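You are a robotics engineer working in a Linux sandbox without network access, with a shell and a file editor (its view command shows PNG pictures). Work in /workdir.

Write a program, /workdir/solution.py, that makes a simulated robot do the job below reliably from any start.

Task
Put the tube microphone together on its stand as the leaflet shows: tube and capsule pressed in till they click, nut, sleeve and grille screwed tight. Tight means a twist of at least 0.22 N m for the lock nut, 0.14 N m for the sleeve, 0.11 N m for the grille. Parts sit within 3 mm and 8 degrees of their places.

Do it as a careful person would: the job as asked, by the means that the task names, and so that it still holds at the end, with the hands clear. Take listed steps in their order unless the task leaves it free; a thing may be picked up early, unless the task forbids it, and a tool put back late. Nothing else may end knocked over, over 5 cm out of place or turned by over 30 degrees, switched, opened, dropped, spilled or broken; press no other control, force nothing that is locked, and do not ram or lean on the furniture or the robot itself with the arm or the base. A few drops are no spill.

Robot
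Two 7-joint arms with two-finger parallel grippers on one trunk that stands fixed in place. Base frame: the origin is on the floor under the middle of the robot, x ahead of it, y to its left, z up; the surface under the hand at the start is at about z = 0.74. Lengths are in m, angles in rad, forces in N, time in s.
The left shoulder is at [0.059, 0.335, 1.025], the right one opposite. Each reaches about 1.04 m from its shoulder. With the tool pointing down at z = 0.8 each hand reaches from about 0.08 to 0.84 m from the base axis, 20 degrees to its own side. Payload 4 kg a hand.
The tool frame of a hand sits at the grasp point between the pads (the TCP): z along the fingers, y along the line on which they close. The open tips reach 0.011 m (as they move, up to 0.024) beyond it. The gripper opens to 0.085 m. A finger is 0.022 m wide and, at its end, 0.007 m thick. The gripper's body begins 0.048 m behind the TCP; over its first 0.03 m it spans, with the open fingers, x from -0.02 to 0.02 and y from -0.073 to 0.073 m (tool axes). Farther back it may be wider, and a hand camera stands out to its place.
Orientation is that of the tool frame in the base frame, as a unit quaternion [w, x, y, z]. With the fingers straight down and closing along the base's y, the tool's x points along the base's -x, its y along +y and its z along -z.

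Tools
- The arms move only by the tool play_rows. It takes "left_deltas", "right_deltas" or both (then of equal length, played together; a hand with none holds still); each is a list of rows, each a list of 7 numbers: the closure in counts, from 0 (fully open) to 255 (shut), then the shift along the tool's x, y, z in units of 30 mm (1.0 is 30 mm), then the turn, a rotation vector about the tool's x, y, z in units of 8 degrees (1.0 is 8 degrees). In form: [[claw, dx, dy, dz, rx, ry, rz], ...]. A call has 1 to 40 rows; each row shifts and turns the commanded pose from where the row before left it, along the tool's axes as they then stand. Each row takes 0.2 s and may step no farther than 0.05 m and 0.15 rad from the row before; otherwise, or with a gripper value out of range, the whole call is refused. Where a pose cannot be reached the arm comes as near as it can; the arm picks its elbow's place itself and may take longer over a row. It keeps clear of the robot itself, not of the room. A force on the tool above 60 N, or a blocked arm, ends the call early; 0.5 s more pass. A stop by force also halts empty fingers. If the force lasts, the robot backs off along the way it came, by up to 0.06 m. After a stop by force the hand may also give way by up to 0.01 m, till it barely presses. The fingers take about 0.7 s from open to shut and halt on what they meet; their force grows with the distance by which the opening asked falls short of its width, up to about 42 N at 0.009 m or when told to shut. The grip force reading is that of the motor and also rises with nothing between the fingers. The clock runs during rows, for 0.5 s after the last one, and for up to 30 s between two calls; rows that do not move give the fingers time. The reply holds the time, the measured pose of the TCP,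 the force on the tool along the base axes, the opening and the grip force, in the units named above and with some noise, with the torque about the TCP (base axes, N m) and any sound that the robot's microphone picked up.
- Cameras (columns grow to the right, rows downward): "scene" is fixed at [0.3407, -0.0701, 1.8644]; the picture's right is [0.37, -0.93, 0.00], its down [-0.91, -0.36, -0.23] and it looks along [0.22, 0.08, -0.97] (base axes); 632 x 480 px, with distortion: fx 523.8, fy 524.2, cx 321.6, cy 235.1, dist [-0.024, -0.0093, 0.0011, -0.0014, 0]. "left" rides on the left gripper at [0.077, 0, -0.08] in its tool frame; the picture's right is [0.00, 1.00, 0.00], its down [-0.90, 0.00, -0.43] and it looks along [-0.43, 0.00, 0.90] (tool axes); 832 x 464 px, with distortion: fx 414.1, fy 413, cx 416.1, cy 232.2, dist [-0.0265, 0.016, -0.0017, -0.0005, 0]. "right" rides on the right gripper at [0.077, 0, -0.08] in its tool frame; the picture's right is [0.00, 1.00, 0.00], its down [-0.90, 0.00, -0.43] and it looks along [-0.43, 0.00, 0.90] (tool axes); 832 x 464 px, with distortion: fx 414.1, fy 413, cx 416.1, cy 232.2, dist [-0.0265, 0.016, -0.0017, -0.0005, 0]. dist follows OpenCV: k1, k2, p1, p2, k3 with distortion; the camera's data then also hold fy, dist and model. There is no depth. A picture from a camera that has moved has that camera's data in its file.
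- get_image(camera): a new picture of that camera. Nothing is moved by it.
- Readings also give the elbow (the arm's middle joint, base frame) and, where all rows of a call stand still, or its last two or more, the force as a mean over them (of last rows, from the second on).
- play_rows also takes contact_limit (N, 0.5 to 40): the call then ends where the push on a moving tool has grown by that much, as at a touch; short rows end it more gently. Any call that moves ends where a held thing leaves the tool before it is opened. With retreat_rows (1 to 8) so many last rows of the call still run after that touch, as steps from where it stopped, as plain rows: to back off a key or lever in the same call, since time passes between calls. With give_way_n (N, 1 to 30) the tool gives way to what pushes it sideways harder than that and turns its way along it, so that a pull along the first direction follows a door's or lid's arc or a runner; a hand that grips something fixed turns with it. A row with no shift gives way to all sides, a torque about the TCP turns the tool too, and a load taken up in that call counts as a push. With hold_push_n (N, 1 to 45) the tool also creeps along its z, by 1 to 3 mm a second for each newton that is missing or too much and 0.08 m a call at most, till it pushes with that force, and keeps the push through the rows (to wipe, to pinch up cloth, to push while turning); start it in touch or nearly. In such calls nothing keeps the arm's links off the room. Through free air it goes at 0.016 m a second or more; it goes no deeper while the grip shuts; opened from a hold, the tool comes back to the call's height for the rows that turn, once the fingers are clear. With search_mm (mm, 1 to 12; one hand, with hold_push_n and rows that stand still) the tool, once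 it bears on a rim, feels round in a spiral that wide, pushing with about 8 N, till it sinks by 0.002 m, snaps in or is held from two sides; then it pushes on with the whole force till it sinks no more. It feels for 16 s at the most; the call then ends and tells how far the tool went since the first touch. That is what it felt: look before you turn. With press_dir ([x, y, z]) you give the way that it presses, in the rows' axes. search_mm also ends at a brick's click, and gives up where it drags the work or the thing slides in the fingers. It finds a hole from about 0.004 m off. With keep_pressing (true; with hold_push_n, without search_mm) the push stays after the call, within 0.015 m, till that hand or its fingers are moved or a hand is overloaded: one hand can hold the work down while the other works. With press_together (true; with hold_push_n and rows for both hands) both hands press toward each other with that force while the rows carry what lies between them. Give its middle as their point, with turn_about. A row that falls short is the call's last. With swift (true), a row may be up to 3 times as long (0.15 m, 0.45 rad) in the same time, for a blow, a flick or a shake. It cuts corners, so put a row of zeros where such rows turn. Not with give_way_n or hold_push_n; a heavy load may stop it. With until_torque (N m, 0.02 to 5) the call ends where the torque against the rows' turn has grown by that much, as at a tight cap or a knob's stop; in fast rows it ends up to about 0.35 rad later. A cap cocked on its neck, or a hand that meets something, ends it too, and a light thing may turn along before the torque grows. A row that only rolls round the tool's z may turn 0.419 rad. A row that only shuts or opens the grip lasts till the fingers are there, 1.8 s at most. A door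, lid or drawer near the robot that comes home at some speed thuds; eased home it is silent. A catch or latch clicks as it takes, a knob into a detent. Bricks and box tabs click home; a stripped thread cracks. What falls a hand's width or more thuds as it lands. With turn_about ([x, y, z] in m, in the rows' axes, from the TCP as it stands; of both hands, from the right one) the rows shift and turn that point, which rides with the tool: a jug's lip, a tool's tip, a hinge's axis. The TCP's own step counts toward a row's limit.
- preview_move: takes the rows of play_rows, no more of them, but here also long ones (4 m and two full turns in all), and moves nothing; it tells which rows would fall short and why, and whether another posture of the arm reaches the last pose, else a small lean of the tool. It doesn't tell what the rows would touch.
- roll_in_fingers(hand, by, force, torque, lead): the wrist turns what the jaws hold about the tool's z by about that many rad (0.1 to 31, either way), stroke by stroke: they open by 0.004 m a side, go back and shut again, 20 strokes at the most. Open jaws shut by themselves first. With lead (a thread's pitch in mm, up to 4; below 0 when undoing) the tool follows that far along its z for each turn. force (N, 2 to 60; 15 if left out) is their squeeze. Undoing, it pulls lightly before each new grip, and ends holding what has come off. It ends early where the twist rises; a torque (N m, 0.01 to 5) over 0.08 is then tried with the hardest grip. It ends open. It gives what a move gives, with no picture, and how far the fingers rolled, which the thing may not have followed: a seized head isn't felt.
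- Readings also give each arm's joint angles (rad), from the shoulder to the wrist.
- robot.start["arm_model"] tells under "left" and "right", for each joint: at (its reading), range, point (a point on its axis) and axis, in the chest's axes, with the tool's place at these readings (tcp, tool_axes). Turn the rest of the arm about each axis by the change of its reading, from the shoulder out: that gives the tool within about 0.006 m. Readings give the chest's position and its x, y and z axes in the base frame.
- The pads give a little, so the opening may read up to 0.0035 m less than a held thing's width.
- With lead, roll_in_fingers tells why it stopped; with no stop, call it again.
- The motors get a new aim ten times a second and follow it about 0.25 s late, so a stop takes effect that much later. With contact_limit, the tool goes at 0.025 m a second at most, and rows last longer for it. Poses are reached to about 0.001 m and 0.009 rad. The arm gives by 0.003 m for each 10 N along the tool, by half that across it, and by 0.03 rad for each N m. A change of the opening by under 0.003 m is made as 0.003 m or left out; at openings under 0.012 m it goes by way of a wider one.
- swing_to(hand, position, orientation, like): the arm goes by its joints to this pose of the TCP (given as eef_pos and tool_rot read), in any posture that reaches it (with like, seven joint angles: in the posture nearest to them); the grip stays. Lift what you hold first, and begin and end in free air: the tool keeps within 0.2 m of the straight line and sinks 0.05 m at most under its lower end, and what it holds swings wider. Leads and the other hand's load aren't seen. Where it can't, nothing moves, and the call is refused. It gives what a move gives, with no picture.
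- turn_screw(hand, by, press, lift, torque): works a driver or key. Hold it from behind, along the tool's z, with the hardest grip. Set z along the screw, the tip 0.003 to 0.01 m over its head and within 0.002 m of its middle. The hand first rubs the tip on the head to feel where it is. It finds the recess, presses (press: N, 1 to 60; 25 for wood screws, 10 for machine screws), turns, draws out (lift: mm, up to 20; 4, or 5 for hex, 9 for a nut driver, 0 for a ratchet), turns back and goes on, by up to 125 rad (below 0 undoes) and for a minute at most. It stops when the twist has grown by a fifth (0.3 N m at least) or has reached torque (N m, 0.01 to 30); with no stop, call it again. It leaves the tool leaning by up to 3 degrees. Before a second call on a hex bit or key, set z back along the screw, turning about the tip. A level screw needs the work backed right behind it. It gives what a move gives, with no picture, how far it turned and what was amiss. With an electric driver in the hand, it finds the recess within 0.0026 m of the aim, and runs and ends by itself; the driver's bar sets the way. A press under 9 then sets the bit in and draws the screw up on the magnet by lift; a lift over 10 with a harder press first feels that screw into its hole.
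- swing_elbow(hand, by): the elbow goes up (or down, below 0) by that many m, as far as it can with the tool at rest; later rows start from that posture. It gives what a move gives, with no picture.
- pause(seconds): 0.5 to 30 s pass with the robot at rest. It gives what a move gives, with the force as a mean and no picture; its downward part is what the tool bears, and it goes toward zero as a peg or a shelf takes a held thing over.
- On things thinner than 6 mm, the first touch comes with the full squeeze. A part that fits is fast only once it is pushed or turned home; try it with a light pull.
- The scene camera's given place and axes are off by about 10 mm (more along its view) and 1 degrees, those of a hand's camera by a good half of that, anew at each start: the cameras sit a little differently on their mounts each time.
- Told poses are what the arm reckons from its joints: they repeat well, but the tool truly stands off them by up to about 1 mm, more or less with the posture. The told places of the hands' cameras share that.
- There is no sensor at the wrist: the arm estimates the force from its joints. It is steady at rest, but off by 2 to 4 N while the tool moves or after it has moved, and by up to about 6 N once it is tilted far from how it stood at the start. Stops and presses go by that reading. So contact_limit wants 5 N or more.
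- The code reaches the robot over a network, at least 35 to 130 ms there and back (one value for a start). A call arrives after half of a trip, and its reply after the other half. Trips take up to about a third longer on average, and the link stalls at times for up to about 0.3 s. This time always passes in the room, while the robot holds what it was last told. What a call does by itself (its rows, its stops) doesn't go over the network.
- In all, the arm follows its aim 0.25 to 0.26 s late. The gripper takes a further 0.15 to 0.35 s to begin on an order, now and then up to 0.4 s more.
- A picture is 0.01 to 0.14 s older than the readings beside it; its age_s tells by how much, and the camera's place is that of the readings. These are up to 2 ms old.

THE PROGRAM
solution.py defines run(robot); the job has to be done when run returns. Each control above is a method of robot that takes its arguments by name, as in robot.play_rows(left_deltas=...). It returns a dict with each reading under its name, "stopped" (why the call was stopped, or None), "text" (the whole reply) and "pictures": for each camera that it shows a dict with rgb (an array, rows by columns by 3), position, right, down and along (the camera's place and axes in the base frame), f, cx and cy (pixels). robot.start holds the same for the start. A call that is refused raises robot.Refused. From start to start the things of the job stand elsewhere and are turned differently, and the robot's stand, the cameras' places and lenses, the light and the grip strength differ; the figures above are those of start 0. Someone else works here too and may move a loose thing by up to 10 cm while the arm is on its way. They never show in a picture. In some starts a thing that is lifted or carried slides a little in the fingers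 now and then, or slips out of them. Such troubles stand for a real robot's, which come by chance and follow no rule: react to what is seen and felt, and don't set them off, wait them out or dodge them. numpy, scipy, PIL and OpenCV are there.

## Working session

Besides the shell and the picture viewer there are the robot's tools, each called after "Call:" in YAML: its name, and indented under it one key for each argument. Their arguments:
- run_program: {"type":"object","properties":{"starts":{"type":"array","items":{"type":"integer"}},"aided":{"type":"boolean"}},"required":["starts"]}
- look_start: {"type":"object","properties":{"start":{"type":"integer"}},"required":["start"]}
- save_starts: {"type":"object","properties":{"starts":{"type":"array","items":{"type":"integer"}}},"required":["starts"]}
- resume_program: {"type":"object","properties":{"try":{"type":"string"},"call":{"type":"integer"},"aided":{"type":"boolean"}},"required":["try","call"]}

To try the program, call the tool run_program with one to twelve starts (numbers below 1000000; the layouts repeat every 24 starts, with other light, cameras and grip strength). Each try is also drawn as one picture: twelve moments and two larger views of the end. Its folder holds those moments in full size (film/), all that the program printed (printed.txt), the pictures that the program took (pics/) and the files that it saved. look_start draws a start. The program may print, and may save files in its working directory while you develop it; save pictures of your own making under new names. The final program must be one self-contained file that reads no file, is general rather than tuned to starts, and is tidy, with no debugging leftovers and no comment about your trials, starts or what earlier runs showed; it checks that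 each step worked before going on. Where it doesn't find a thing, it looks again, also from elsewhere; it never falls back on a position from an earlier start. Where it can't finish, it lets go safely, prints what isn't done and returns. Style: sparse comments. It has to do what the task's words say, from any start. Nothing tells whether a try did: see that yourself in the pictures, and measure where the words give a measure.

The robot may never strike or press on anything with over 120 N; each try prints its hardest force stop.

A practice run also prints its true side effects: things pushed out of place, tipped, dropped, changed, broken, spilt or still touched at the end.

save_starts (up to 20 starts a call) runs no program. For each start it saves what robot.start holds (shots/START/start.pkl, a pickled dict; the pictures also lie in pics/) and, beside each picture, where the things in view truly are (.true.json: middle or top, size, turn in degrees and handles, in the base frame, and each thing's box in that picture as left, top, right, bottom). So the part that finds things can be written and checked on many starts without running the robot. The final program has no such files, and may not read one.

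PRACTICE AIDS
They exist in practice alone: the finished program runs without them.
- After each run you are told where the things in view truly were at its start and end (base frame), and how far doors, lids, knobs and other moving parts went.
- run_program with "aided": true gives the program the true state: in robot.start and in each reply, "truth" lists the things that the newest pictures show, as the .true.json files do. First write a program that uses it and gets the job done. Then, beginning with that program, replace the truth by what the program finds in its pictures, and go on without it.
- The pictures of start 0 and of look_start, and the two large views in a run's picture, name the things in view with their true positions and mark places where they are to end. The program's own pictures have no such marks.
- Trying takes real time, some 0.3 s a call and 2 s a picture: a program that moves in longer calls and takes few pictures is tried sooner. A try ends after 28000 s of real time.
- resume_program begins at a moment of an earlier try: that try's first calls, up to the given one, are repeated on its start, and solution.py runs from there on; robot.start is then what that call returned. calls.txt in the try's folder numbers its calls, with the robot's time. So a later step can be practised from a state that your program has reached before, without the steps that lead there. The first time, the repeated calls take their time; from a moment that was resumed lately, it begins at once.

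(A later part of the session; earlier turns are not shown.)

```bash
cd /workdir; cat src/30_vision.py src/35_find.py
```

```text
# ---------------------------------------------------------------- seeing

def lookup(image, uv):
    uv = np.asarray(uv, np.float32)
    flat = uv.reshape(-1, 2)
    padded = np.zeros(((len(flat) // 1000 + 1) * 1000, 2), np.float32)
    padded[:len(flat)] = flat
    values = cv2.remap(image, padded.reshape(-1, 1000, 2), None, cv2.INTER_LINEAR)
    return values.reshape(len(padded), -1)[:len(flat)].reshape(uv.shape[:-1] + image.shape[2:])


def blur(image, sigma):
    return cv2.GaussianBlur(image, (0, 0), sigma)


def gradients(image):
    gx, gy = (cv2.Sobel(image, cv2.CV_32F, k, 1 - k, scale=1 / 8) for k in (1, 0))
    return (gx * gx).mean(2), (gy * gy).mean(2), (gx * gy).mean(2)


def doubled(normal):
    return np.c_[normal[:, 0] ** 2 - normal[:, 1] ** 2, 2 * normal[:, 0] * normal[:, 1]]


def ramp(value, low, high):
    return np.clip((value - low) / (high - low), 0, 1)


def paints(rgb, table):
    """How much each pixel looks like each of the colours, going by its ratio to the table's."""
    ratio = np.log((rgb + 4) / (table + 4))
    light, red, yellow = ratio.mean(2), ratio[..., 0] - ratio[..., 1], ratio[..., 1] - ratio[..., 2]
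    plain = ramp(np.abs(red), 0.2, 0.12) * ramp(yellow, 0.3, 0.15)
    cool, glare = ramp(red + 2 * yellow, -0.06, -0.13), ramp(light, 0.3, 0.45)
    maps = {
        BLACK: plain * ramp(light, -0.45, -0.7),
        GREY: plain * np.maximum(ramp(light, -0.35, -0.6), cool) * ramp(light, -1.7, -1.3),
        BRASS: np.maximum(ramp(yellow, 0.25, 0.45) * ramp(red, 0.45, 0.3), glare * 0.7),
        TEAL: ramp(red, -0.15, -0.28),
        RED: ramp(red, 0.3, 0.45),
        WOOD: ramp(np.abs(red - 0.21), 0.12, 0.07) * ramp(np.abs(yellow - 0.22), 0.16, 0.1) * ramp(light, -1, -0.7),
        PALE: np.maximum(plain * cool * ramp(light, -0.9, -0.6), glare),
    }
    maps[MIRROR], maps[BARE] = maps[PALE], 1 - maps[PALE]
    return [(255 * maps[colour]).astype(np.uint8) for colour in sorted(maps)]


class View:
    """A picture with its camera's pose and maps of its sharp edges and its colours."""

    def __init__(self, picture, mount=np.eye(4), blockers=Solids(), table=None):
        axes = np.array([picture["right"], picture["down"], picture["along"]]).T
        self.told = frame(picture["position"], turn(turn_of(axes)))
        self.tool, self.mount, self.blockers, self.table = self.told @ inv(CAMERA), mount, blockers, table
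        self.focal = np.array([picture["f"], picture.get("fy", picture["f"])])
        self.centre = np.array([picture["cx"], picture["cy"]])
        self.lens = np.array(picture.get("dist", np.zeros(5)), float)
        self.rgb = blur(picture["rgb"].astype(np.float32), 0.7)
        self.size = np.array(self.rgb.shape[1::-1])
        xx, yy, xy = gradients(self.rgb)
        broad = gradients(blur(self.rgb, 2.5))
        self.noise = max(float(np.median(np.sqrt(xx + yy))), 0.3)
        sharp = np.maximum(np.sqrt(xx + yy) - np.sqrt(broad[0] + broad[1]), 0)
        self.edgy = sharp ** 2 / (sharp ** 2 + (2 * self.noise + 0.6) ** 2)
        # Edge directions as doubled angles, so that light-dark and dark-light count alike.
        self.field = np.dstack([xx - yy, 2 * xy]) * (self.edgy / (xx + yy + 1e-6))[..., None]
        self.blurred, self.paints = {0: self.field}, None

    @property
    def pose(self):
        return self.told @ self.mount

    def soft_field(self, sigma):
        if sigma not in self.blurred:
            soft = blur(self.field, sigma) * np.hypot(1, sigma / 1.2).astype(np.float32)
            self.blurred[sigma] = soft / np.maximum(norm(soft), 1)[..., None]
        return self.blurred[sigma]

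    def table_colour(self):
        points = table_points(0.02, TABLE)
        return np.median(lookup(self.rgb, self.pixels(points[self.visible(points, Solids(), Solids())])), 0)

    def looks_like(self, colour, points):
        self.paints = self.paints or paints(self.rgb, self.table)
        return lookup(self.paints[colour], self.pixels(points)) / np.float32(255)

    def pixels(self, points):
        q = apply(inv(self.pose), points)
        a, b = (q[..., k] / np.maximum(q[..., 2], 1e-3) for k in (0, 1))
        k1, k2, p1, p2 = self.lens[:4]
        rr = np.minimum(a * a + b * b, 2)
        gain = 1 + k1 * rr + k2 * rr * rr
        return np.stack([a * gain + 2 * p1 * a * b + p2 * (rr + 2 * a * a),
                         b * gain + p1 * (rr + 2 * b * b) + 2 * p2 * a * b], -1) * self.focal + self.centre

    def inside(self, uv, border=4):
        return ((uv > border) & (uv < self.size - border)).all(-1)

    def visible(self, points, own, others, margin=-0.2 * MM):
        eye = self.pose[:3, 3]
        keep = np.flatnonzero(self.inside(self.pixels(points)))
        for solids, grow in ((own, -0.4 * MM), (self.blockers, 1.0 * MM), (others, margin)):
            keep = keep[~solids.hide(points[keep], eye, grow)]
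        return keep

    def outline(self, shape, pose, others=Solids()):
        """Visible edge points of a shape: place, pixel, normal in the picture and pixels moved per metre."""
        eye = apply(inv(pose), self.pose[:3, 3])
        sight = unit(shape.edges[:, :3] - eye)
        across = np.cross(shape.edges[:, 3:], sight)
        grazed = np.abs((unit(shape.skin[:, :3] - eye) * shape.skin[:, 3:]).sum(1)) < 0.055
        rows = np.vstack([np.c_[shape.edges[:, :3], unit(across)][norm(across) > 0.15], shape.skin[grazed]])
        points = apply(pose, rows[:, :3])
        keep = self.visible(points, shape.solids.at(pose), others)
        keep = keep[np.argsort(keep * 0.618 % 1)]
        uv, cell = self.pixels(points[keep]), max(shape.step * MM * self.focal[0] / norm(eye), 1.5)
        once = np.unique(np.round(uv / cell) @ (1, 4096), return_index=True)[1]  # edges that coincide count once
        keep, uv = keep[once], uv[once]
        points, normal = points[keep], rows[keep, 3:] @ pose[:3, :3].T
        slope = np.stack([self.pixels(points + 1e-5 * axis) - uv for axis in (X, Y, Z)], 1) / 1e-5
        run = np.einsum("ni,nik->nk", np.cross(normal, points - self.pose[:3, 3]), slope)
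        return points, uv, unit(run[:, ::-1] * [1, -1]), slope

    def nearest_edges(self, uv, normal, reach):
        """Signed distance in pixels to the likeliest edge along each normal, and how much it counts."""
        steps = np.arange(-np.ceil(reach * 2) - 3, np.ceil(reach * 2) + 4) / 2
        line = uv[:, None] + steps[:, None] * normal[:, None]
        side = normal[:, None, ::-1] * [1, -1]
        profile = sum(lookup(self.rgb, line + k * side) for k in (-1, 0, 1)) / 3
        rise = np.sqrt(((profile[:, 2:] - profile[:, :-2]) ** 2).mean(2))
        before, here, after = rise[:, :-2], rise[:, 1:-1], rise[:, 2:]
        where = steps[2:-2] + 0.25 * (before - after) / np.minimum(before - 2 * here + after, -1e-6)
        agree = np.maximum((lookup(self.field, line[:, 2:-2]) * doubled(normal)[:, None]).sum(2), 0) ** 2
        agree *= (here >= before) & (here > after)
        best = (agree * np.sqrt(here) * np.exp(-(steps[2:-2] / reach) ** 2)).argmax(1)
        rows = np.arange(len(uv))
        return np.clip(where[rows, best], -reach - 1, reach + 1), agree[rows, best]


def edge_terms(view, shape, pose, others, reach):
    """Edge misfits of a shape in a view, their weights, the points, and how a point's shift changes its misfit."""
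    points, uv, normal, slope = view.outline(shape, pose, others)
    misfit, weight = view.nearest_edges(uv, normal, reach)
    weight = weight / (1 + (misfit / (0.6 * reach)) ** 2) ** 2
    return misfit, weight, points, np.einsum("nik,nk->ni", slope, normal)


def levers(points, pull, about):
    """Change of each misfit for a shift along, and a turn about, the axes of a frame."""
    return np.c_[pull @ about[:3, :3], np.cross(points - about[:3, 3], pull) @ about[:3, :3]]


def refine(shape, pose, views, spread, about=None, others=Solids(), reaches=(3, 2, 2, 1.5, 1.5)):
    """Fits a pose to the edges. spread tells how far it may be off along and about the axes of a frame."""
    about = frame(pose[:3, 3]) if about is None else about
    spread = np.asarray(spread, float)
    first, step, support = inv(about) @ pose, np.zeros(6), 0.0
    for reach in reaches:
        terms = [edge_terms(view, shape, pose, others, reach) for view in views]
        misfit, weight, points, pull = (np.concatenate(column) for column in zip(*terms))
        lever = levers(points, pull, about @ frame(step[:3] * spread[:3])) * spread
        step += np.linalg.solve((lever.T * weight) @ lever + np.eye(6), (lever.T * weight) @ misfit - step)
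        pose = about @ nudge(step * spread) @ first
        support = weight.sum() / (len(weight) + 10) / shape.contrast
    return pose, support


def grid(reach, step, axes=(X, Y)):
    line = np.arange(-round(reach / step), round(reach / step) + 1) * step
    return np.array(list(itertools.product(line, repeat=len(axes)))) @ np.array(axes)


def sample(count, most):
    """At most so many evenly spread indices, and how many each stands for."""
    return np.linspace(0, count - 1, min(most, count)).astype(int), max(count / most, 1)


def edge_scores(view, shape, pose, shifts, others, sigma, most=160):
    """For each shift of the pose, how well the picture's edges agree with the shape's, summed; and their count."""
    points, _, normal, _ = view.outline(shape, pose, others)
    pick, share = sample(len(points), most)
    found = lookup(view.soft_field(sigma), view.pixels(points[pick] + shifts[:, None]))
    return np.einsum("snk,nk->s", found, doubled(normal[pick])) * share, len(points)


def peaks(shape, poses, views, shifts, others=Solids(), sigma=1.5, most=160, count=3):
    """The best few of the poses with their shifts, each some way from the others, and their scores."""
    scores = []
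    for pose in poses:
        sums, counts = zip(*(edge_scores(view, shape, pose, shifts, others, sigma, most) for view in views))
        scores.append(sum(sums) / (sum(counts) + 10))
    scores, found = np.array(scores), []
    marks = shape.edges[sample(len(shape.edges), 8)[0], :3]
    marks = np.array([apply(pose, marks) for pose in poses])[:, None] + shifts[:, None]
    while len(found) < count and scores.max() > -1:
        k, j = np.unravel_index(scores.argmax(), scores.shape)
        found.append((shifted(poses[k], shifts[j]), scores[k, j]))
        scores[norm(marks - marks[k, j]).max(-1) < 2.1 * MM] = -1
    return found


def seek(*arguments, **options):
    return peaks(*arguments, **options, count=1)[0]


def turned_about(pose, point, angles):
    return [frame(point) @ spin(Z, angle) @ frame(-point) @ pose for angle in angles]


def calibrate(views, base):
    """How a hand's camera truly sits, from its views of the open fingers and of the stand base.

    Also gives the base's pose, and how well it fits in all the views and in the last.
    """
    shape, fingers = SHAPES["base"], pads(OPEN)
    views, bare = ([copy.copy(view) for view in views] for _ in range(2))
    for view in bare:
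        view.blockers = Solids()
    shifts = (grid(16 * MM, MM)[:, None] + grid(28 * MM, 2 * MM, (Z,))).reshape(-1, 3)
    scores = 0
    for view in bare:
        trial = view, fingers, view.tool, -shifts @ view.pose[:3, :3].T, Solids()
        scores += edge_scores(*trial, 3)[0] * colour_scores(*trial)[0]
    mount = views[0].mount @ frame(shifts[scores.argmax()])
    spread = np.r_[0.02, 0.02, 0.001, 2e-4, 2e-4, 0.2, 0.008, 0.008, 0.008, 0.012, 0.012, 0.012]
    for k, reach in enumerate((8, 5, 0, 8, 6, 4, 3, 2, 2, 1.5, 1.5)):
        for view in views + bare:
            view.mount = mount
        if not reach:
            base = seek(shape, [base], views, grid(0.036, 0.002), sigma=4)[0]
            middle = apply(base, X * DISC * MM)
            base = seek(shape, turned_about(base, middle, np.arange(120) * 3 * DEG), views, grid(0.002, 0.002),
                        sigma=3, most=600)[0]
            continue
        normal = np.eye(12)
        right = np.r_[0, 0, TABLE - base[2, 3], np.cross(base[:3, 2], Z)[:2], 0, -mount[:3, 3], -turn_of(mount[:3, :3])]
        right, supports = right / spread, []
        for view, thing, pose in [(v, fingers, v.tool) for v in bare] + [(v, shape, base) for v in views if k > 1]:
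            misfit, weight, points, pull = edge_terms(view, thing, pose, Solids(), reach)
            if thing is shape:
                supports.append((weight.sum(), len(weight) + 3))
            else:
                weight = weight / len(views)
            lever = np.c_[levers(points, pull, frame(base[:3, 3])) * (thing is shape), -levers(points, pull, view.pose)]
            lever *= spread
            normal, right = normal + (lever.T * weight) @ lever, right + (lever.T * weight) @ misfit
        step = np.linalg.solve(normal, right) * spread
        base, mount = frame(base[:3, 3] + step[:3], turn(step[3:6]) @ base[:3, :3]), mount @ nudge(step[6:])
    agreeing, count = np.transpose(supports)
    return mount, base, agreeing.sum() / count.sum(), agreeing[-1] / count[-1]


# ---------------------------------------------------------------- finding things on the table

def table_points(step, height):
    x, y = np.meshgrid(np.arange(0.27, 1.0, step), np.arange(-0.47, 0.68, step), indexing="ij")
    return np.stack([x, y, np.full_like(x, height)], -1).reshape(-1, 3)


def blobs(colour, radius, height, views, screens, count=4):
    """The places on the table where the views agree best on a patch of a colour."""
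    step = float(np.clip(radius / 3, 0.004, 0.012))
    points = table_points(step, TABLE + height)
    found = [view.looks_like(colour, points) for view in views]
    live = np.flatnonzero(np.max(found, 0) > 0.3)
    total, seen = np.zeros(len(points)), np.full(len(points), 0.3)
    for view, values in zip(views, found):
        eye = view.pose[:3, 3]
        behind = eye + (points[live] - eye) * (eye[2] - TABLE) / (eye[2] - TABLE - height)
        keep = live[view.visible(behind, Solids(), screens, 5 * MM)]
        total[keep] += values[keep]
        seen[keep] += 1
    evidence = blur(((total / seen) ** 2).reshape(len(np.unique(points[:, 0])), -1), 0.6 * radius / step).ravel()
    places = []
    while len(places) < count and evidence.max() > 0.02:
        places.append(points[evidence.argmax()])
        evidence[norm(points - places[-1]) < 1.5 * radius + 0.01] = 0
    return places


def colour_scores(view, shape, pose, shifts, others, most=120):
    """For each shift of the pose, how many of the shape's visible spots have their colour; and their count."""
    sight, normal = unit(apply(inv(pose), view.pose[:3, 3]) - shape.spots[:, :3]), shape.spots[:, 3:6]
    shows_ceiling = (2 * dot(sight, normal)[:, None] * normal - sight) @ pose[2, :3] > 0.5
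    spots = shape.spots[(dot(sight, normal) > 0.25) & (shows_ceiling | (shape.spots[:, 6] != MIRROR))]
    pick, share = sample(len(spots), most)
    spots = spots[pick]
    points = apply(pose, spots[:, :3])
    keep = view.visible(points, shape.solids.at(pose), others)
    total = np.zeros(len(shifts))
    for colour in np.unique(spots[keep, 6]):
        total += view.looks_like(int(colour), points[keep][spots[keep, 6] == colour] + shifts[:, None]).sum(1)
    return total * share, len(keep) * share


def colour_match(shape, pose, views, others, shifts=np.zeros((1, 3))):
    sums, counts = zip(*(colour_scores(view, shape, pose, shifts, others) for view in views))
    return (sum(sums) + 1) / (sum(counts) + 4)


def absent(shape, pose, views, others):
    """Whether the views have a thing's place in plain sight, without its colours."""
    sums, counts = zip(*(colour_scores(view, shape, pose, np.zeros((1, 3)), others) for view in views))
    return sum(counts) > 20 and sum(sums)[0] < 0.3 * sum(counts)


def extent(shape):
    """The middle of a shape and how far it reaches from there."""
    points = np.vstack([shape.edges, shape.skin])[:, :3]
    middle = (points.min(0) + points.max(0)) / 2
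    return middle, norm(points - middle).max()


def yaws(pose, point, reach, step):
    return turned_about(pose, point, grid(reach, step, [[1.0]])[:, 0]) if reach else [pose]


class Sighting:
    """A pose of a thing, and how well the edges and the colours in the pictures agree with it."""

    def __init__(self, pose, support, colour):
        self.pose, self.support, self.colour = pose, support, colour
        self.credible = support * colour > 0.07


def best_of(sightings):
    return max(sightings, key=lambda sighting: sighting.support * sighting.colour)


def settle(shape, pose, views, others, swing, reach=5 * MM, tilt=1e-4, rise=2e-4, count=3):
    """Fits a thing that rests near a pose."""
    (middle, size), sightings = extent(shape), []
    spread = (0.004, 0.004, rise, tilt, tilt, 0.08 if swing else 1e-4)
    poses = yaws(pose, apply(pose, middle), swing, min(4 * MM / size, 7 * DEG))
    for pose, _ in peaks(shape, poses, views, grid(reach, max(reach / 8, MM)), others, max(reach / (4 * MM), 1.5), count=count):
        pose, support = refine(shape, pose, views, spread, frame(apply(pose, middle)), others, (4, 3, 2, 1.5, 1.5))
        sightings.append(Sighting(pose, support, colour_match(shape, pose, views, others)[0]))
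    return best_of(sightings)


def tube_way_round(pose, view):
    """The lying tube's pose, shifted and turned end for end so that pins, plate and dome are where the view has them."""
    axis, middle = pose[:3, 2], apply(pose, Z * 26 * MM)
    sight = unit(view.pose[:3, 3] - middle)
    if abs(dot(sight, axis)) > 0.5:
        return pose
    along, across = np.arange(-24, 76.1, 0.5), np.arange(-12, 12.1, 0.5)
    points = pose[:3, 3] + (along[:, None, None] * axis + across[:, None] * unit(np.cross(axis, sight))) * MM
    colours = np.log(lookup(view.rgb, view.pixels(points)) + 4)
    grey, core = colours.mean(2), abs(across) <= 5
    streaks = cv2.GaussianBlur(grey, (0, 0), sigmaX=0.5, sigmaY=3)
    streaks = abs(np.roll(streaks, 2, 1) + np.roll(streaks, -2, 1) - 2 * streaks)
    lines = sum(abs(np.gradient(np.gradient(grey, axis=k), axis=k)) for k in (0, 1))
    blue, light = np.median((colours[..., 2] - colours[..., 0])[:, core], 1), np.percentile(grey[:, core], 30, axis=1)
    pins, glass = np.log(np.median(streaks[:, core], 1) + 0.004), np.log(lines[:, abs(abs(across) - 8.8) < 1.8].mean(1) + 1e-4)
    # Each cue is greater over the first stretch of the tube than over the second (mm from the ends of the pins).
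    cues = ((6 * blue, (1, 9), (-9, -1)), (6 * blue, (43, 51), (54, 62)), (light, (8, 13.5), (15.5, 21)),
            (light, (52.5, 56), (46, 51)), (light, (39.5, 44), (33, 38)), (light, (1, 13), (46, 51)),
            (0.4 * pins, (1, 9), (-9, -2)), (0.7 * glass, (46, 52), (1, 7)))

    def likeness(guess):
        way, shift = guess
        at = along[::way] - shift
        return sum(cue[(at >= a) & (at <= b)].mean() - cue[(at >= c) & (at <= d)].mean() for cue, (a, b), (c, d) in cues)

    way, shift = max(itertools.product((1, -1), np.arange(-11, 11.1, 0.5)), key=likeness)
    return turned_about(pose, middle, [np.pi * (way < 0)])[0] @ frame(Z * shift * MM)


def nut_way_round(pose, views):
    """The nut's pose, turned end for end if the views show its hole at the other end."""
    def holed(end):
        facing = [view for view in views if dot(unit(end[:3, 3] - view.pose[:3, 3]), end[:3, 2]) > 0.35]
        return np.mean([lookup(view.edgy, view.pixels(apply(end, grid(4 * MM, MM)))).mean() for view in facing] or 0.3)

    return max(pose, pose @ PARTS["nut"].flipped, key=holed)


def hunt(shape, rests, views, others, hulls, colour, patch):
    """Looks all over the table for a thing in one of its rest poses; rests pairs each with whether its turn counts."""
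    middle, size = extent(shape)
    height = np.concatenate([apply(rest, shape.spots[shape.spots[:, 3:6] @ rest[2, :3] > 0.3, :3])[:, 2] for rest, _ in rests]).mean()
    found, core = [Sighting(None, 0, 0)], (shape.spots[::5, :3] + middle) / 2
    for place in blobs(colour, patch, min(height, 0.03), views, others):
        near = [view for view in views if view.inside(view.pixels(place), -40)] or views
        for rest, turns in rests:
            centred = shifted(rest, np.r_[place[:2] - apply(rest, middle)[:2], TABLE])
            tried = []
            for pose in turned_about(centred, place, ROUND if turns else [0]):
                for reach in (0.6 * size, 0.15 * size):
                    shifts = grid(reach, reach / 4)
                    match = colour_match(shape, pose, near, others, shifts)
                    pose = shifted(pose, shifts[(match - 0.2 * norm(shifts)).argmax()])
                tried.append((match.max(), pose))
            best = max(match for match, _ in tried)
            if best < max(0.3, 0.7 * best_of(found).colour):
                continue
            step, scored = 0.02 * size + 0.5 * MM, []
            for match, pose in tried:
                if match > 0.8 * best:
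                    poses = yaws(pose, apply(pose, middle), 5 * DEG if turns and size > 0.05 else 0, 5 * DEG)
                    pose, score = seek(shape, poses, near, grid((12 if size > 0.2 else 6) * step, step), others, 1.5 + 10 * size)
                    scored.append((score * match, pose))
            scored.sort(key=lambda row: -row[0])
            sightings = [settle(shape, pose, near, others, 7 * DEG * turns, count=1) for _, pose in scored[:3]]
            found += [sighting for sighting in sightings if hulls.distance(apply(sighting.pose, core)).min() > 0]
    return best_of(found)
```

```bash
cd /workdir; cat src/40_arm.py
```

```text
# ---------------------------------------------------------------- arms

OPEN = 0.085
CAMERA = frame((0.077, 0, -0.08), turn(Y * -25.5 * DEG) @ turn(Z * 90 * DEG))
DOWN = turn(Y * np.pi)
ROOM = (Solids.one(frame((0, 0, 0.6)), (0.14, 0.38, 0.34))            # the trunk
        + Solids.one(frame((1.4, 0, 1)), (0.32, 2, 1))                 # the wall
        + Solids.one(frame((0.7, -1.1, 0.45)), (0.6, 0.5, 0.5)))       # the shelf beside the table


def rotations(axis, angle):
    k = np.cross(np.eye(3), axis)
    angle = np.asarray(angle)[..., None, None]
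    return np.eye(3) + np.sin(angle) * k + (1 - np.cos(angle)) * (k @ k)


def times(matrix, vector):
    return (matrix @ np.asarray(vector)[..., None])[..., 0]


def dot(a, b):
    return (a * b).sum(-1)


def wrapped(angle):
    return (angle + np.pi) % (2 * np.pi) - np.pi


def angle_about(axis, a, b):
    return np.arctan2(dot(np.cross(a, b), axis), dot(a, b) - dot(a, axis) * dot(b, axis))


def angle_giving(m, axis, u, value, sign):
    """The turn of u about the axis after which its dot product with m has the value."""
    fixed = dot(m, axis) * dot(u, axis)
    a, b = dot(m, u) - fixed, dot(m, np.cross(axis, u))
    ratio = (value - fixed) / np.hypot(a, b)
    return wrapped(np.arctan2(b, a) + sign * np.arccos(np.where(np.abs(ratio) <= 1, ratio, np.nan)))


class Chain:
    """Kinematics of one arm."""
    SWIVELS = np.repeat(np.linspace(-2.1, 2.1, 15), 2)
    FLIPS = np.tile([1, -1], 15)

    def __init__(self, start, side):
        model = start["arm_model"][side]
        moved = frame(start["chest position"], turn(turn_of(np.array(start["chest axes"]).T)))
        self.points, self.axes, self.limits = np.zeros((7, 3)), np.zeros((7, 3)), np.array(model["range"])
        for j, (point, axis, angle) in enumerate(zip(model["point"], unit(model["axis"]), model["at"])):
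            self.points[j], self.axes[j] = apply(moved, point), moved[:3, :3] @ axis
            moved = moved @ frame(point) @ spin(axis, -angle) @ frame(-np.array(point))
        self.tool = moved @ frame(model["tcp"], turn(turn_of(np.array(model["tool_axes"]).T)))
        self.shoulder = self.points[0] + self.axes[0] * dot(self.points[1] - self.points[0], self.axes[0])
        self.wrist = apply(inv(self.tool), self.points[5])

    def forward(self, q):
        """Tool poses and joint places for postures."""
        axes, shift, joints = np.eye(3), np.zeros(q.shape[:-1] + (3,)), []
        for j in range(7):
            joints.append(times(axes, self.points[j]) + shift)
            axes = axes @ rotations(self.axes[j], q[..., j])
            shift = joints[-1] - times(axes, self.points[j])
        tool = np.zeros(q.shape[:-1] + (4, 4))
        tool[..., :3, :3], tool[..., :3, 3] = axes @ self.tool[:3, :3], times(axes, self.tool[:3, 3]) + shift
        tool[..., 3, 3] = 1
        return tool, np.stack(joints, -2)

    def inverse(self, tools):
        """For each tool pose one posture for each elbow swivel and wrist flip; nan where there is none."""
        p, a = self.points, self.axes
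        aim = (times(tools[..., :3, :3], self.wrist) + tools[..., :3, 3] - self.shoulder)[..., None, :]
        swivel = rotations(a[2], self.SWIVELS)
        fore, upper = p[5] - p[3], p[3] - p[2] - times(swivel.swapaxes(1, 2), self.shoulder - p[2])
        q4 = angle_giving(upper, a[3], fore, (dot(aim, aim) - dot(fore, fore) - dot(upper, upper)) / 2, 1)
        elbow = swivel @ rotations(a[3], q4)
        reach = times(elbow, fore) + times(swivel, upper)
        q2 = angle_giving(Z, a[1], reach, aim[..., 2], np.sign(a[1, 1]))
        q1 = angle_about(a[0], times(rotations(a[1], q2), reach), aim)
        arm = rotations(a[0], q1) @ rotations(a[1], q2) @ elbow
        rest = arm.swapaxes(-1, -2) @ (tools[..., None, :3, :3] @ self.tool[:3, :3].T)
        last = times(rest, a[6])
        q6 = angle_giving(a[4], a[5], a[6], dot(last, a[4]), self.FLIPS)
        q5 = angle_about(a[4], times(rotations(a[5], q6), a[6]), last)
        roll = (rotations(a[4], q5) @ rotations(a[5], q6)).swapaxes(-1, -2) @ rest
        q7 = angle_about(a[6], a[5], times(roll, a[5]))
        return np.stack(np.broadcast_arrays(q1, q2, self.SWIVELS, q4, q5, q6, q7), -1)

    def bent(self, q, places):
        """Postures near the given ones that bring the TCP to the places."""
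        for _ in range(6):
            tools = self.forward(q[:, None] + np.vstack([np.zeros(7), 1e-4 * np.eye(7)]))[0][..., :3, 3]
            slope = (tools[:, 1:] - tools[:, :1]) / 1e-4
            pull = np.linalg.solve(slope.swapaxes(1, 2) @ slope + 1e-3 * np.eye(3), (places - tools[:, 0])[..., None])
            q = np.clip(q + np.clip((slope @ pull)[..., 0], -0.4, 0.4), *(self.limits + [0.15, -0.15]).T)
        return q

    def strain(self, q):
        """How awkward postures are: near a limit, stretched out or with the wrist in line."""
        room = np.minimum(q - self.limits[:, 0], self.limits[:, 1] - q)
        cost = (np.maximum(0.5 - room, 0) ** 2).sum(-1) * 8 + 0.15 * q[..., 2] ** 2
        cost += 3 * np.maximum(0.8 - q[..., 3], 0) + 2 * np.maximum(0.3 - np.abs(q[..., 5]), 0)
        return np.where(room.min(-1) > 0.13, cost, np.inf)


def gripper_balls(width):
    """Balls (x, y, z, radius) that cover the gripper with its camera; the first 24 are the pads."""
    half, tip = width / MM / 2, fingertip(width) / MM
    balls = [(x, side * (half + 3.5), tip - z, 3.5) for side in (1, -1) for x in (-7.5, 0, 7.5) for z in (3.5, 11, 20, 32)]
    for side in (1, -1):
        balls += [(0, side * (half + 8), tip - z, 8.5) for z in (22, 32)]
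        balls += [(x, side * (half + 13), tip - 47, 12) for x in (-5, 5)]
        balls += [(0, side * (half + 22), tip - 58, 16), (0, side * (half / 2 + 32), -68, 22), (0, side * 26, -68, 23)]
        balls += [(62, side * 22, -160, 40)]
    balls += [(0, 0, -70, 24), (0, 0, -104, 44), (0, 0, -135, 46), (85, 0, -92, 32), (70, 0, -125, 32)]
    balls += [(0, 0, z, 54) for z in (-175, -220, -265, -310)]
    return np.array(balls) * MM


def spread_over(tools, balls):
    return np.einsum("...ij,nj->...ni", tools[..., :3, :3], balls[:, :3]) + tools[..., None, :3, 3]


def link(a, b, radius):
    along = unit(b - a)
    across = unit(np.cross(along, np.eye(3)[np.abs(along).argmin()]))
    pose = frame((a + b) / 2, np.array([across, np.cross(along, across), along]).T)
    return Solids.one(pose, (radius, radius, norm(b - a) / 2 + radius * 0.8), True)


def between(a, b, step):
    return np.linspace(a, b, int(np.abs(b - a).max() / step) + 2)


class Hand:
    """One arm with its gripper and camera. Poses are in the frame in which its pictures are told."""

    def __init__(self, robot, side):
        self.robot, self.side, self.reading = robot, side, robot.start
        self.chain = Chain(robot.start, side)
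        self.mount, self.table, self.offsets = np.eye(4), None, []
        self.asked, self.sounds = OPEN, ""
        self.cargo, self.grasp, self.load = None, None, np.zeros((0, 4))
        self.held, self.gripped, self.down = None, None, None
        self.note_offset(robot.start["pictures"][side])
        self.other, self.aim, self.doubt = None, self.told(), 1

    def note_offset(self, picture):
        self.offsets.append(picture["position"] - apply(self.told(), CAMERA[:3, 3]))

    def read(self, name):
        return np.array(self.reading[f"{self.side}_{name}"])

    def told(self):
        return frame(self.read("eef_pos"), Rotation.from_quat(np.roll(self.read("tool_rot"), -1)).as_matrix())

    @property
    def pose(self):
        return shifted(self.told(), np.mean(self.offsets, 0))

    @property
    def posture(self):
        return self.read("joint angles")

    @property
    def width(self):
        return float(np.clip(self.read("gripper_width"), 0, OPEN))

    def call(self, control, **arguments):
        try:
            self.reading = self.other.reading = getattr(self.robot, control)(**arguments)
        except self.robot.Refused as refusal:
            raise Trouble(f"{control} was refused: {refusal}") from None
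        self.sounds = self.other.sounds = f"{self.sounds}{self.reading.get('heard') or ''}"
        return self.reading

    def take(self, name, grasp, pose):
        """Notes that the fingers have shut on a part with this pose; they bring it to their middle."""
        self.cargo, self.grasp, self.held = name, grasp, inv(self.pose) @ pose
        self.held[1, 3] -= apply(self.held, PARTS[name].middle)[1]
        self.gripped, self.down = self.held, -self.pose[2, :3]
        points = np.vstack([SHAPES[name].edges, SHAPES[name].skin])[:, :3]
        points = points[np.unique(np.round(points / 0.02), axis=0, return_index=True)[1]]
        self.load = np.c_[apply(self.held, points), np.full(len(points), 4 * MM)]

    def holds(self, width):
        return self.read("gripper_force") > 1.2 and abs(self.width + MM - width) < 4.5 * MM

    def let_go(self, opening):
        self.cargo, self.load = None, np.zeros((0, 4))
        self.grip(opening)

    def solids(self):
        joints, pose, half = self.chain.forward(self.posture)[1], self.pose, self.width / 2
        tip = fingertip(self.width)
        hand = Solids.one(frame((0, 0, -0.063)), (0.02, half / 2 + 0.052, 0.015))
        hand += Solids.one(frame((0.065, 0, -0.15)), (0.04, 0.05, 0.045))
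        for side in (1, -1):
            hand += Solids.one(frame((0, side * (half + 0.0035), tip - 0.0188)), (0.011, 0.0035, 0.0188))
            hand += Solids.one(frame((0, side * (half + 0.008), tip - 0.027)), (0.008, 0.007, 0.014))
            hand += Solids.one(frame((0, side * (half + 0.018), tip - 0.052)), (0.016, 0.019, 0.014))
        arm = link(joints[1], joints[3], 0.06) + link(joints[3], joints[5], 0.05)
        return hand.at(pose) + arm + link(joints[5], apply(pose, (0, 0, -0.115)), 0.046)

    def camera_solid(self):
        return Solids.one(self.pose @ frame((0.085, 0, -0.092)), (0.025, 0.025, 0.025))

    # ------------------------------------------------------------ planning

    def arm_gap(self, joints, solids):
        """Least distance of upper arm and forearm from the solids and the table."""
        shares = np.linspace(0, 1, 6)[:, None]
        elbow = joints[..., None, 3, :]
        points = np.concatenate([elbow + (joints[..., None, 1, :] - elbow) * shares[:4],
                                 elbow + (joints[..., None, 5, :] - elbow) * shares], -2)
        return np.minimum(solids.distance(points), points[..., 2] - TABLE - 0.01).min(-1) - 0.06

    def gap(self, q, solids):
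        """Least distance of arm, gripper and load from the solids and from what may lie on the table."""
        tools, joints = self.chain.forward(q)
        balls = np.vstack([gripper_balls(self.width)[::-1][:30], gripper_balls(self.width)[:24:4], self.load])
        points = spread_over(tools, balls)
        hand = np.minimum(solids.distance(points), points[..., 2] - TABLE - 0.005) - balls[:, 3]
        return np.minimum(hand.min(-1), self.arm_gap(joints, solids))

    def rate(self, paths, solids):
        """Cost of each straight path of tool poses, and the best posture in which to start it."""
        q = self.chain.inverse(paths)
        cost = self.chain.strain(q).max(1)
        jump = np.nan_to_num(np.abs(np.diff(q, axis=1)).max((1, 3), initial=0), nan=9)
        cost += np.where(jump < 1.0, jump, np.inf) + 0.06 * np.nan_to_num(np.abs(q[:, 0] - self.posture)).sum(-1)
        order = np.argsort(cost, axis=1)[:, :5]
        cost = np.take_along_axis(cost, order, 1)
        q = np.take_along_axis(q, order[:, None, :, None], 2).swapaxes(1, 2)
        live = np.isfinite(cost)
        gap = self.arm_gap(self.chain.forward(q[live][:, [0, -1]])[1], solids).min(1)
        cost[live] += np.where(gap > 0.015, 25 * np.maximum(0.06 - gap, 0), np.inf)
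        best = cost.argmin(1)
        return cost[np.arange(len(cost)), best], q[np.arange(len(cost)), best, 0]

    def route(self, goal, solids):
        """Postures from here to the goal between which the joints can go straight."""
        ends = np.array([self.posture, goal])
        near_ends = self.gap(ends, solids) - 0.003

        def free(a, b):
            q = between(a, b, 0.04)
            away = np.abs(q[:, None] - ends).max(2)
            return (self.gap(q, solids) > np.minimum((near_ends + 0.04 * away).min(1), 0.025)).all()

        def shortened(path):
            short, at = [], 0
            while at < len(path) - 1:
                at = next(j for j in range(len(path) - 1, at, -1) if j == at + 1 or free(path[at], path[j]))
                short.append(path[at])
            return short

        if free(*ends):
            return [goal]
        shares = np.array([0.06, 0.28, 0.5, 0.72, 0.94])[:, None]
        a, b = self.chain.forward(ends)[0][:, :3, 3]
        for lift, back in sorted(itertools.product((0, 0.025, 0.05, 0.08, 0.12, 0.18), (0, 0.06, 0.12)), key=sum):
            places = a + (b - a) * shares + Z * lift - X * back * np.sin(np.pi * shares)
            path = [ends[0], *self.chain.bent(ends[0] + (ends[1] - ends[0]) * shares, places), goal]
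            if all(map(free, path, path[1:])):
                return shortened(path)
        chance = np.random.default_rng(0)
        trees = [[[ends[0]]], [[ends[1]]]]
        for k in range(1500):
            own, far = trees[k % 2], trees[1 - k % 2]
            wish = ends[0] + (ends[1] - ends[0]) * chance.uniform(-0.1, 1.1, 7) + chance.normal(0, 0.3 + k / 1500, 7)
            wish = np.clip(wish - np.eye(7)[1] * chance.uniform(0, 0.4), *(self.chain.limits + [0.2, -0.2]).T)
            branch = min(own, key=lambda path: norm(path[-1] - wish))
            wish = branch[-1] + (wish - branch[-1]) * min(1, chance.uniform(0.3, 2) / norm(wish - branch[-1]))
            if not free(branch[-1], wish):
                continue
            own.append(branch + [wish])
            meeting = min(far, key=lambda path: norm(path[-1] - wish))
            if free(wish, meeting[-1]):
                return shortened((own[-1] + meeting[::-1])[::-1 if k % 2 else 1])
        raise Trouble(f"no free way for the {self.side} arm")

    # ------------------------------------------------------------ moving

    def swing(self, tools, postures):
        """To the last of the poses by the joints; where that is refused, halfway and on, or through all of them."""
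        pose, half = tools[-1], len(tools) // 2
        place = pose[:3, 3] - np.mean(self.offsets, 0)
        try:
            reply = self.call("swing_to", hand=self.side, position=place.tolist(), like=postures[-1].tolist(),
                              orientation=np.roll(Rotation.from_matrix(pose[:3, :3]).as_quat(), 1).tolist())
        except Trouble:
            if half < 4:
                return self.move(pose)
            self.swing(tools[:half + 1], postures[:half + 1])
            return self.swing(tools[half:], postures[half:])
        self.aim, self.doubt = frame(place, pose[:3, :3]), 0
        if reply["stopped"]:
            self.lose_aim()
            raise Trouble(f"the {self.side} arm was stopped: {reply['stopped']}")

    def travel(self, pose, posture, solids):
        """Goes by the joints, in legs that each keep the tool near a straight line."""
        corners = [self.posture] + self.route(posture, solids)
        for a, b in zip(corners, corners[1:]):
            q = between(a, b, 0.05)
            tools = self.chain.forward(q)[0]
            if b is corners[-1]:
                tools[-1] = pose
            at = 0
            while at < len(q) - 1:
                to = next(j for j in range(len(q) - 1, at, -1) if self.near_line(tools[at:j + 1, :3, 3]))
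                self.swing(tools[at:to + 1], q[at:to + 1])
                at = to

    @staticmethod
    def near_line(points):
        stray = norm(points - np.linspace(points[0], points[-1], len(points))).max()
        return stray < 0.15 and points[:, 2].min() > points[[0, -1], 2].min() - 0.03

    def lose_aim(self):
        self.aim, self.doubt = self.told(), 0.5

    def play(self, steps, widths=None, **options):
        """Plays steps (shift and turn, in the tool's axes) and keeps track of the pose that is commanded."""
        widths = np.clip(widths or [self.asked] * len(steps), 0, OPEN)
        rows = np.c_[np.round(255 * (1 - widths / OPEN)), np.array(steps) / np.repeat([0.03, 8 * DEG], 3)]
        reply = self.call("play_rows", **{f"{self.side}_deltas": (rows.round(6) + 0).tolist()}, **options)
        self.asked = widths[-1]
        for step in steps:
            self.aim = self.aim @ nudge(step)
        astray = apart(self.aim, self.told())[0] > 3 * MM
        if reply["stopped"] or "hold_push_n" in options or astray and self.doubt > 0.4:
            self.lose_aim()
        elif np.any(steps) and not astray:
            self.aim = part_way(self.aim, self.told(), self.doubt)
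            self.doubt /= 1 + self.doubt
        return reply

    def steps_to(self, goal, step):
        here = shifted(self.aim, np.mean(self.offsets, 0))
        way, twist = goal[:3, 3] - here[:3, 3], turn_of(here[:3, :3].T @ goal[:3, :3])
        count = int(np.clip(np.ceil(max(norm(way) / step, norm(twist) / 0.1)), 1, 38))
        return [np.r_[way @ here[:3, :3] @ turn(twist * k / count), twist] / count for k in range(count)]

    def slide(self, goal, step=0.02, **options):
        """Straight to a pose; tells why it was stopped, if it was."""
        return self.play(self.steps_to(goal, step), **options)["stopped"]

    def move(self, goal, step=0.02, within=3 * MM):
        """Straight to a pose through free air."""
        off, askew = apart(self.pose, goal)
        if off < min(within, MM) and askew < 0.015:
            return
        stopped, aim = self.slide(goal, step, contact_limit=10), goal
        for _ in range(4):
            if stopped or apart(self.pose, goal)[0] < within:
                break
            aim = shifted(aim, 0.4 * np.clip(goal[:3, 3] - self.pose[:3, 3], -2 * MM, 2 * MM))
            stopped = self.slide(aim, contact_limit=10)
        off, askew = apart(self.pose, goal)
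        if stopped or off > max(within, 3 * MM) or askew > 0.05:
            raise Trouble(f"the {self.side} hand did not get to its place: {stopped or 'out of reach'}")

    def grip(self, width):
        if abs(np.clip(width, 0, OPEN) - self.asked) > 0.3 * MM or width > self.width + 3 * MM:
            if self.play([np.zeros(6)], [width])["stopped"]:  # a bounce on the pads ends the call early
                self.play([np.zeros(6)], [width])

    def picture(self):
        picture = self.robot.get_image(camera=self.side)["pictures"][self.side]
        self.note_offset(picture)
        return View(picture, self.mount, self.solids() + self.other.solids() + self.other.camera_solid(), self.table)
```

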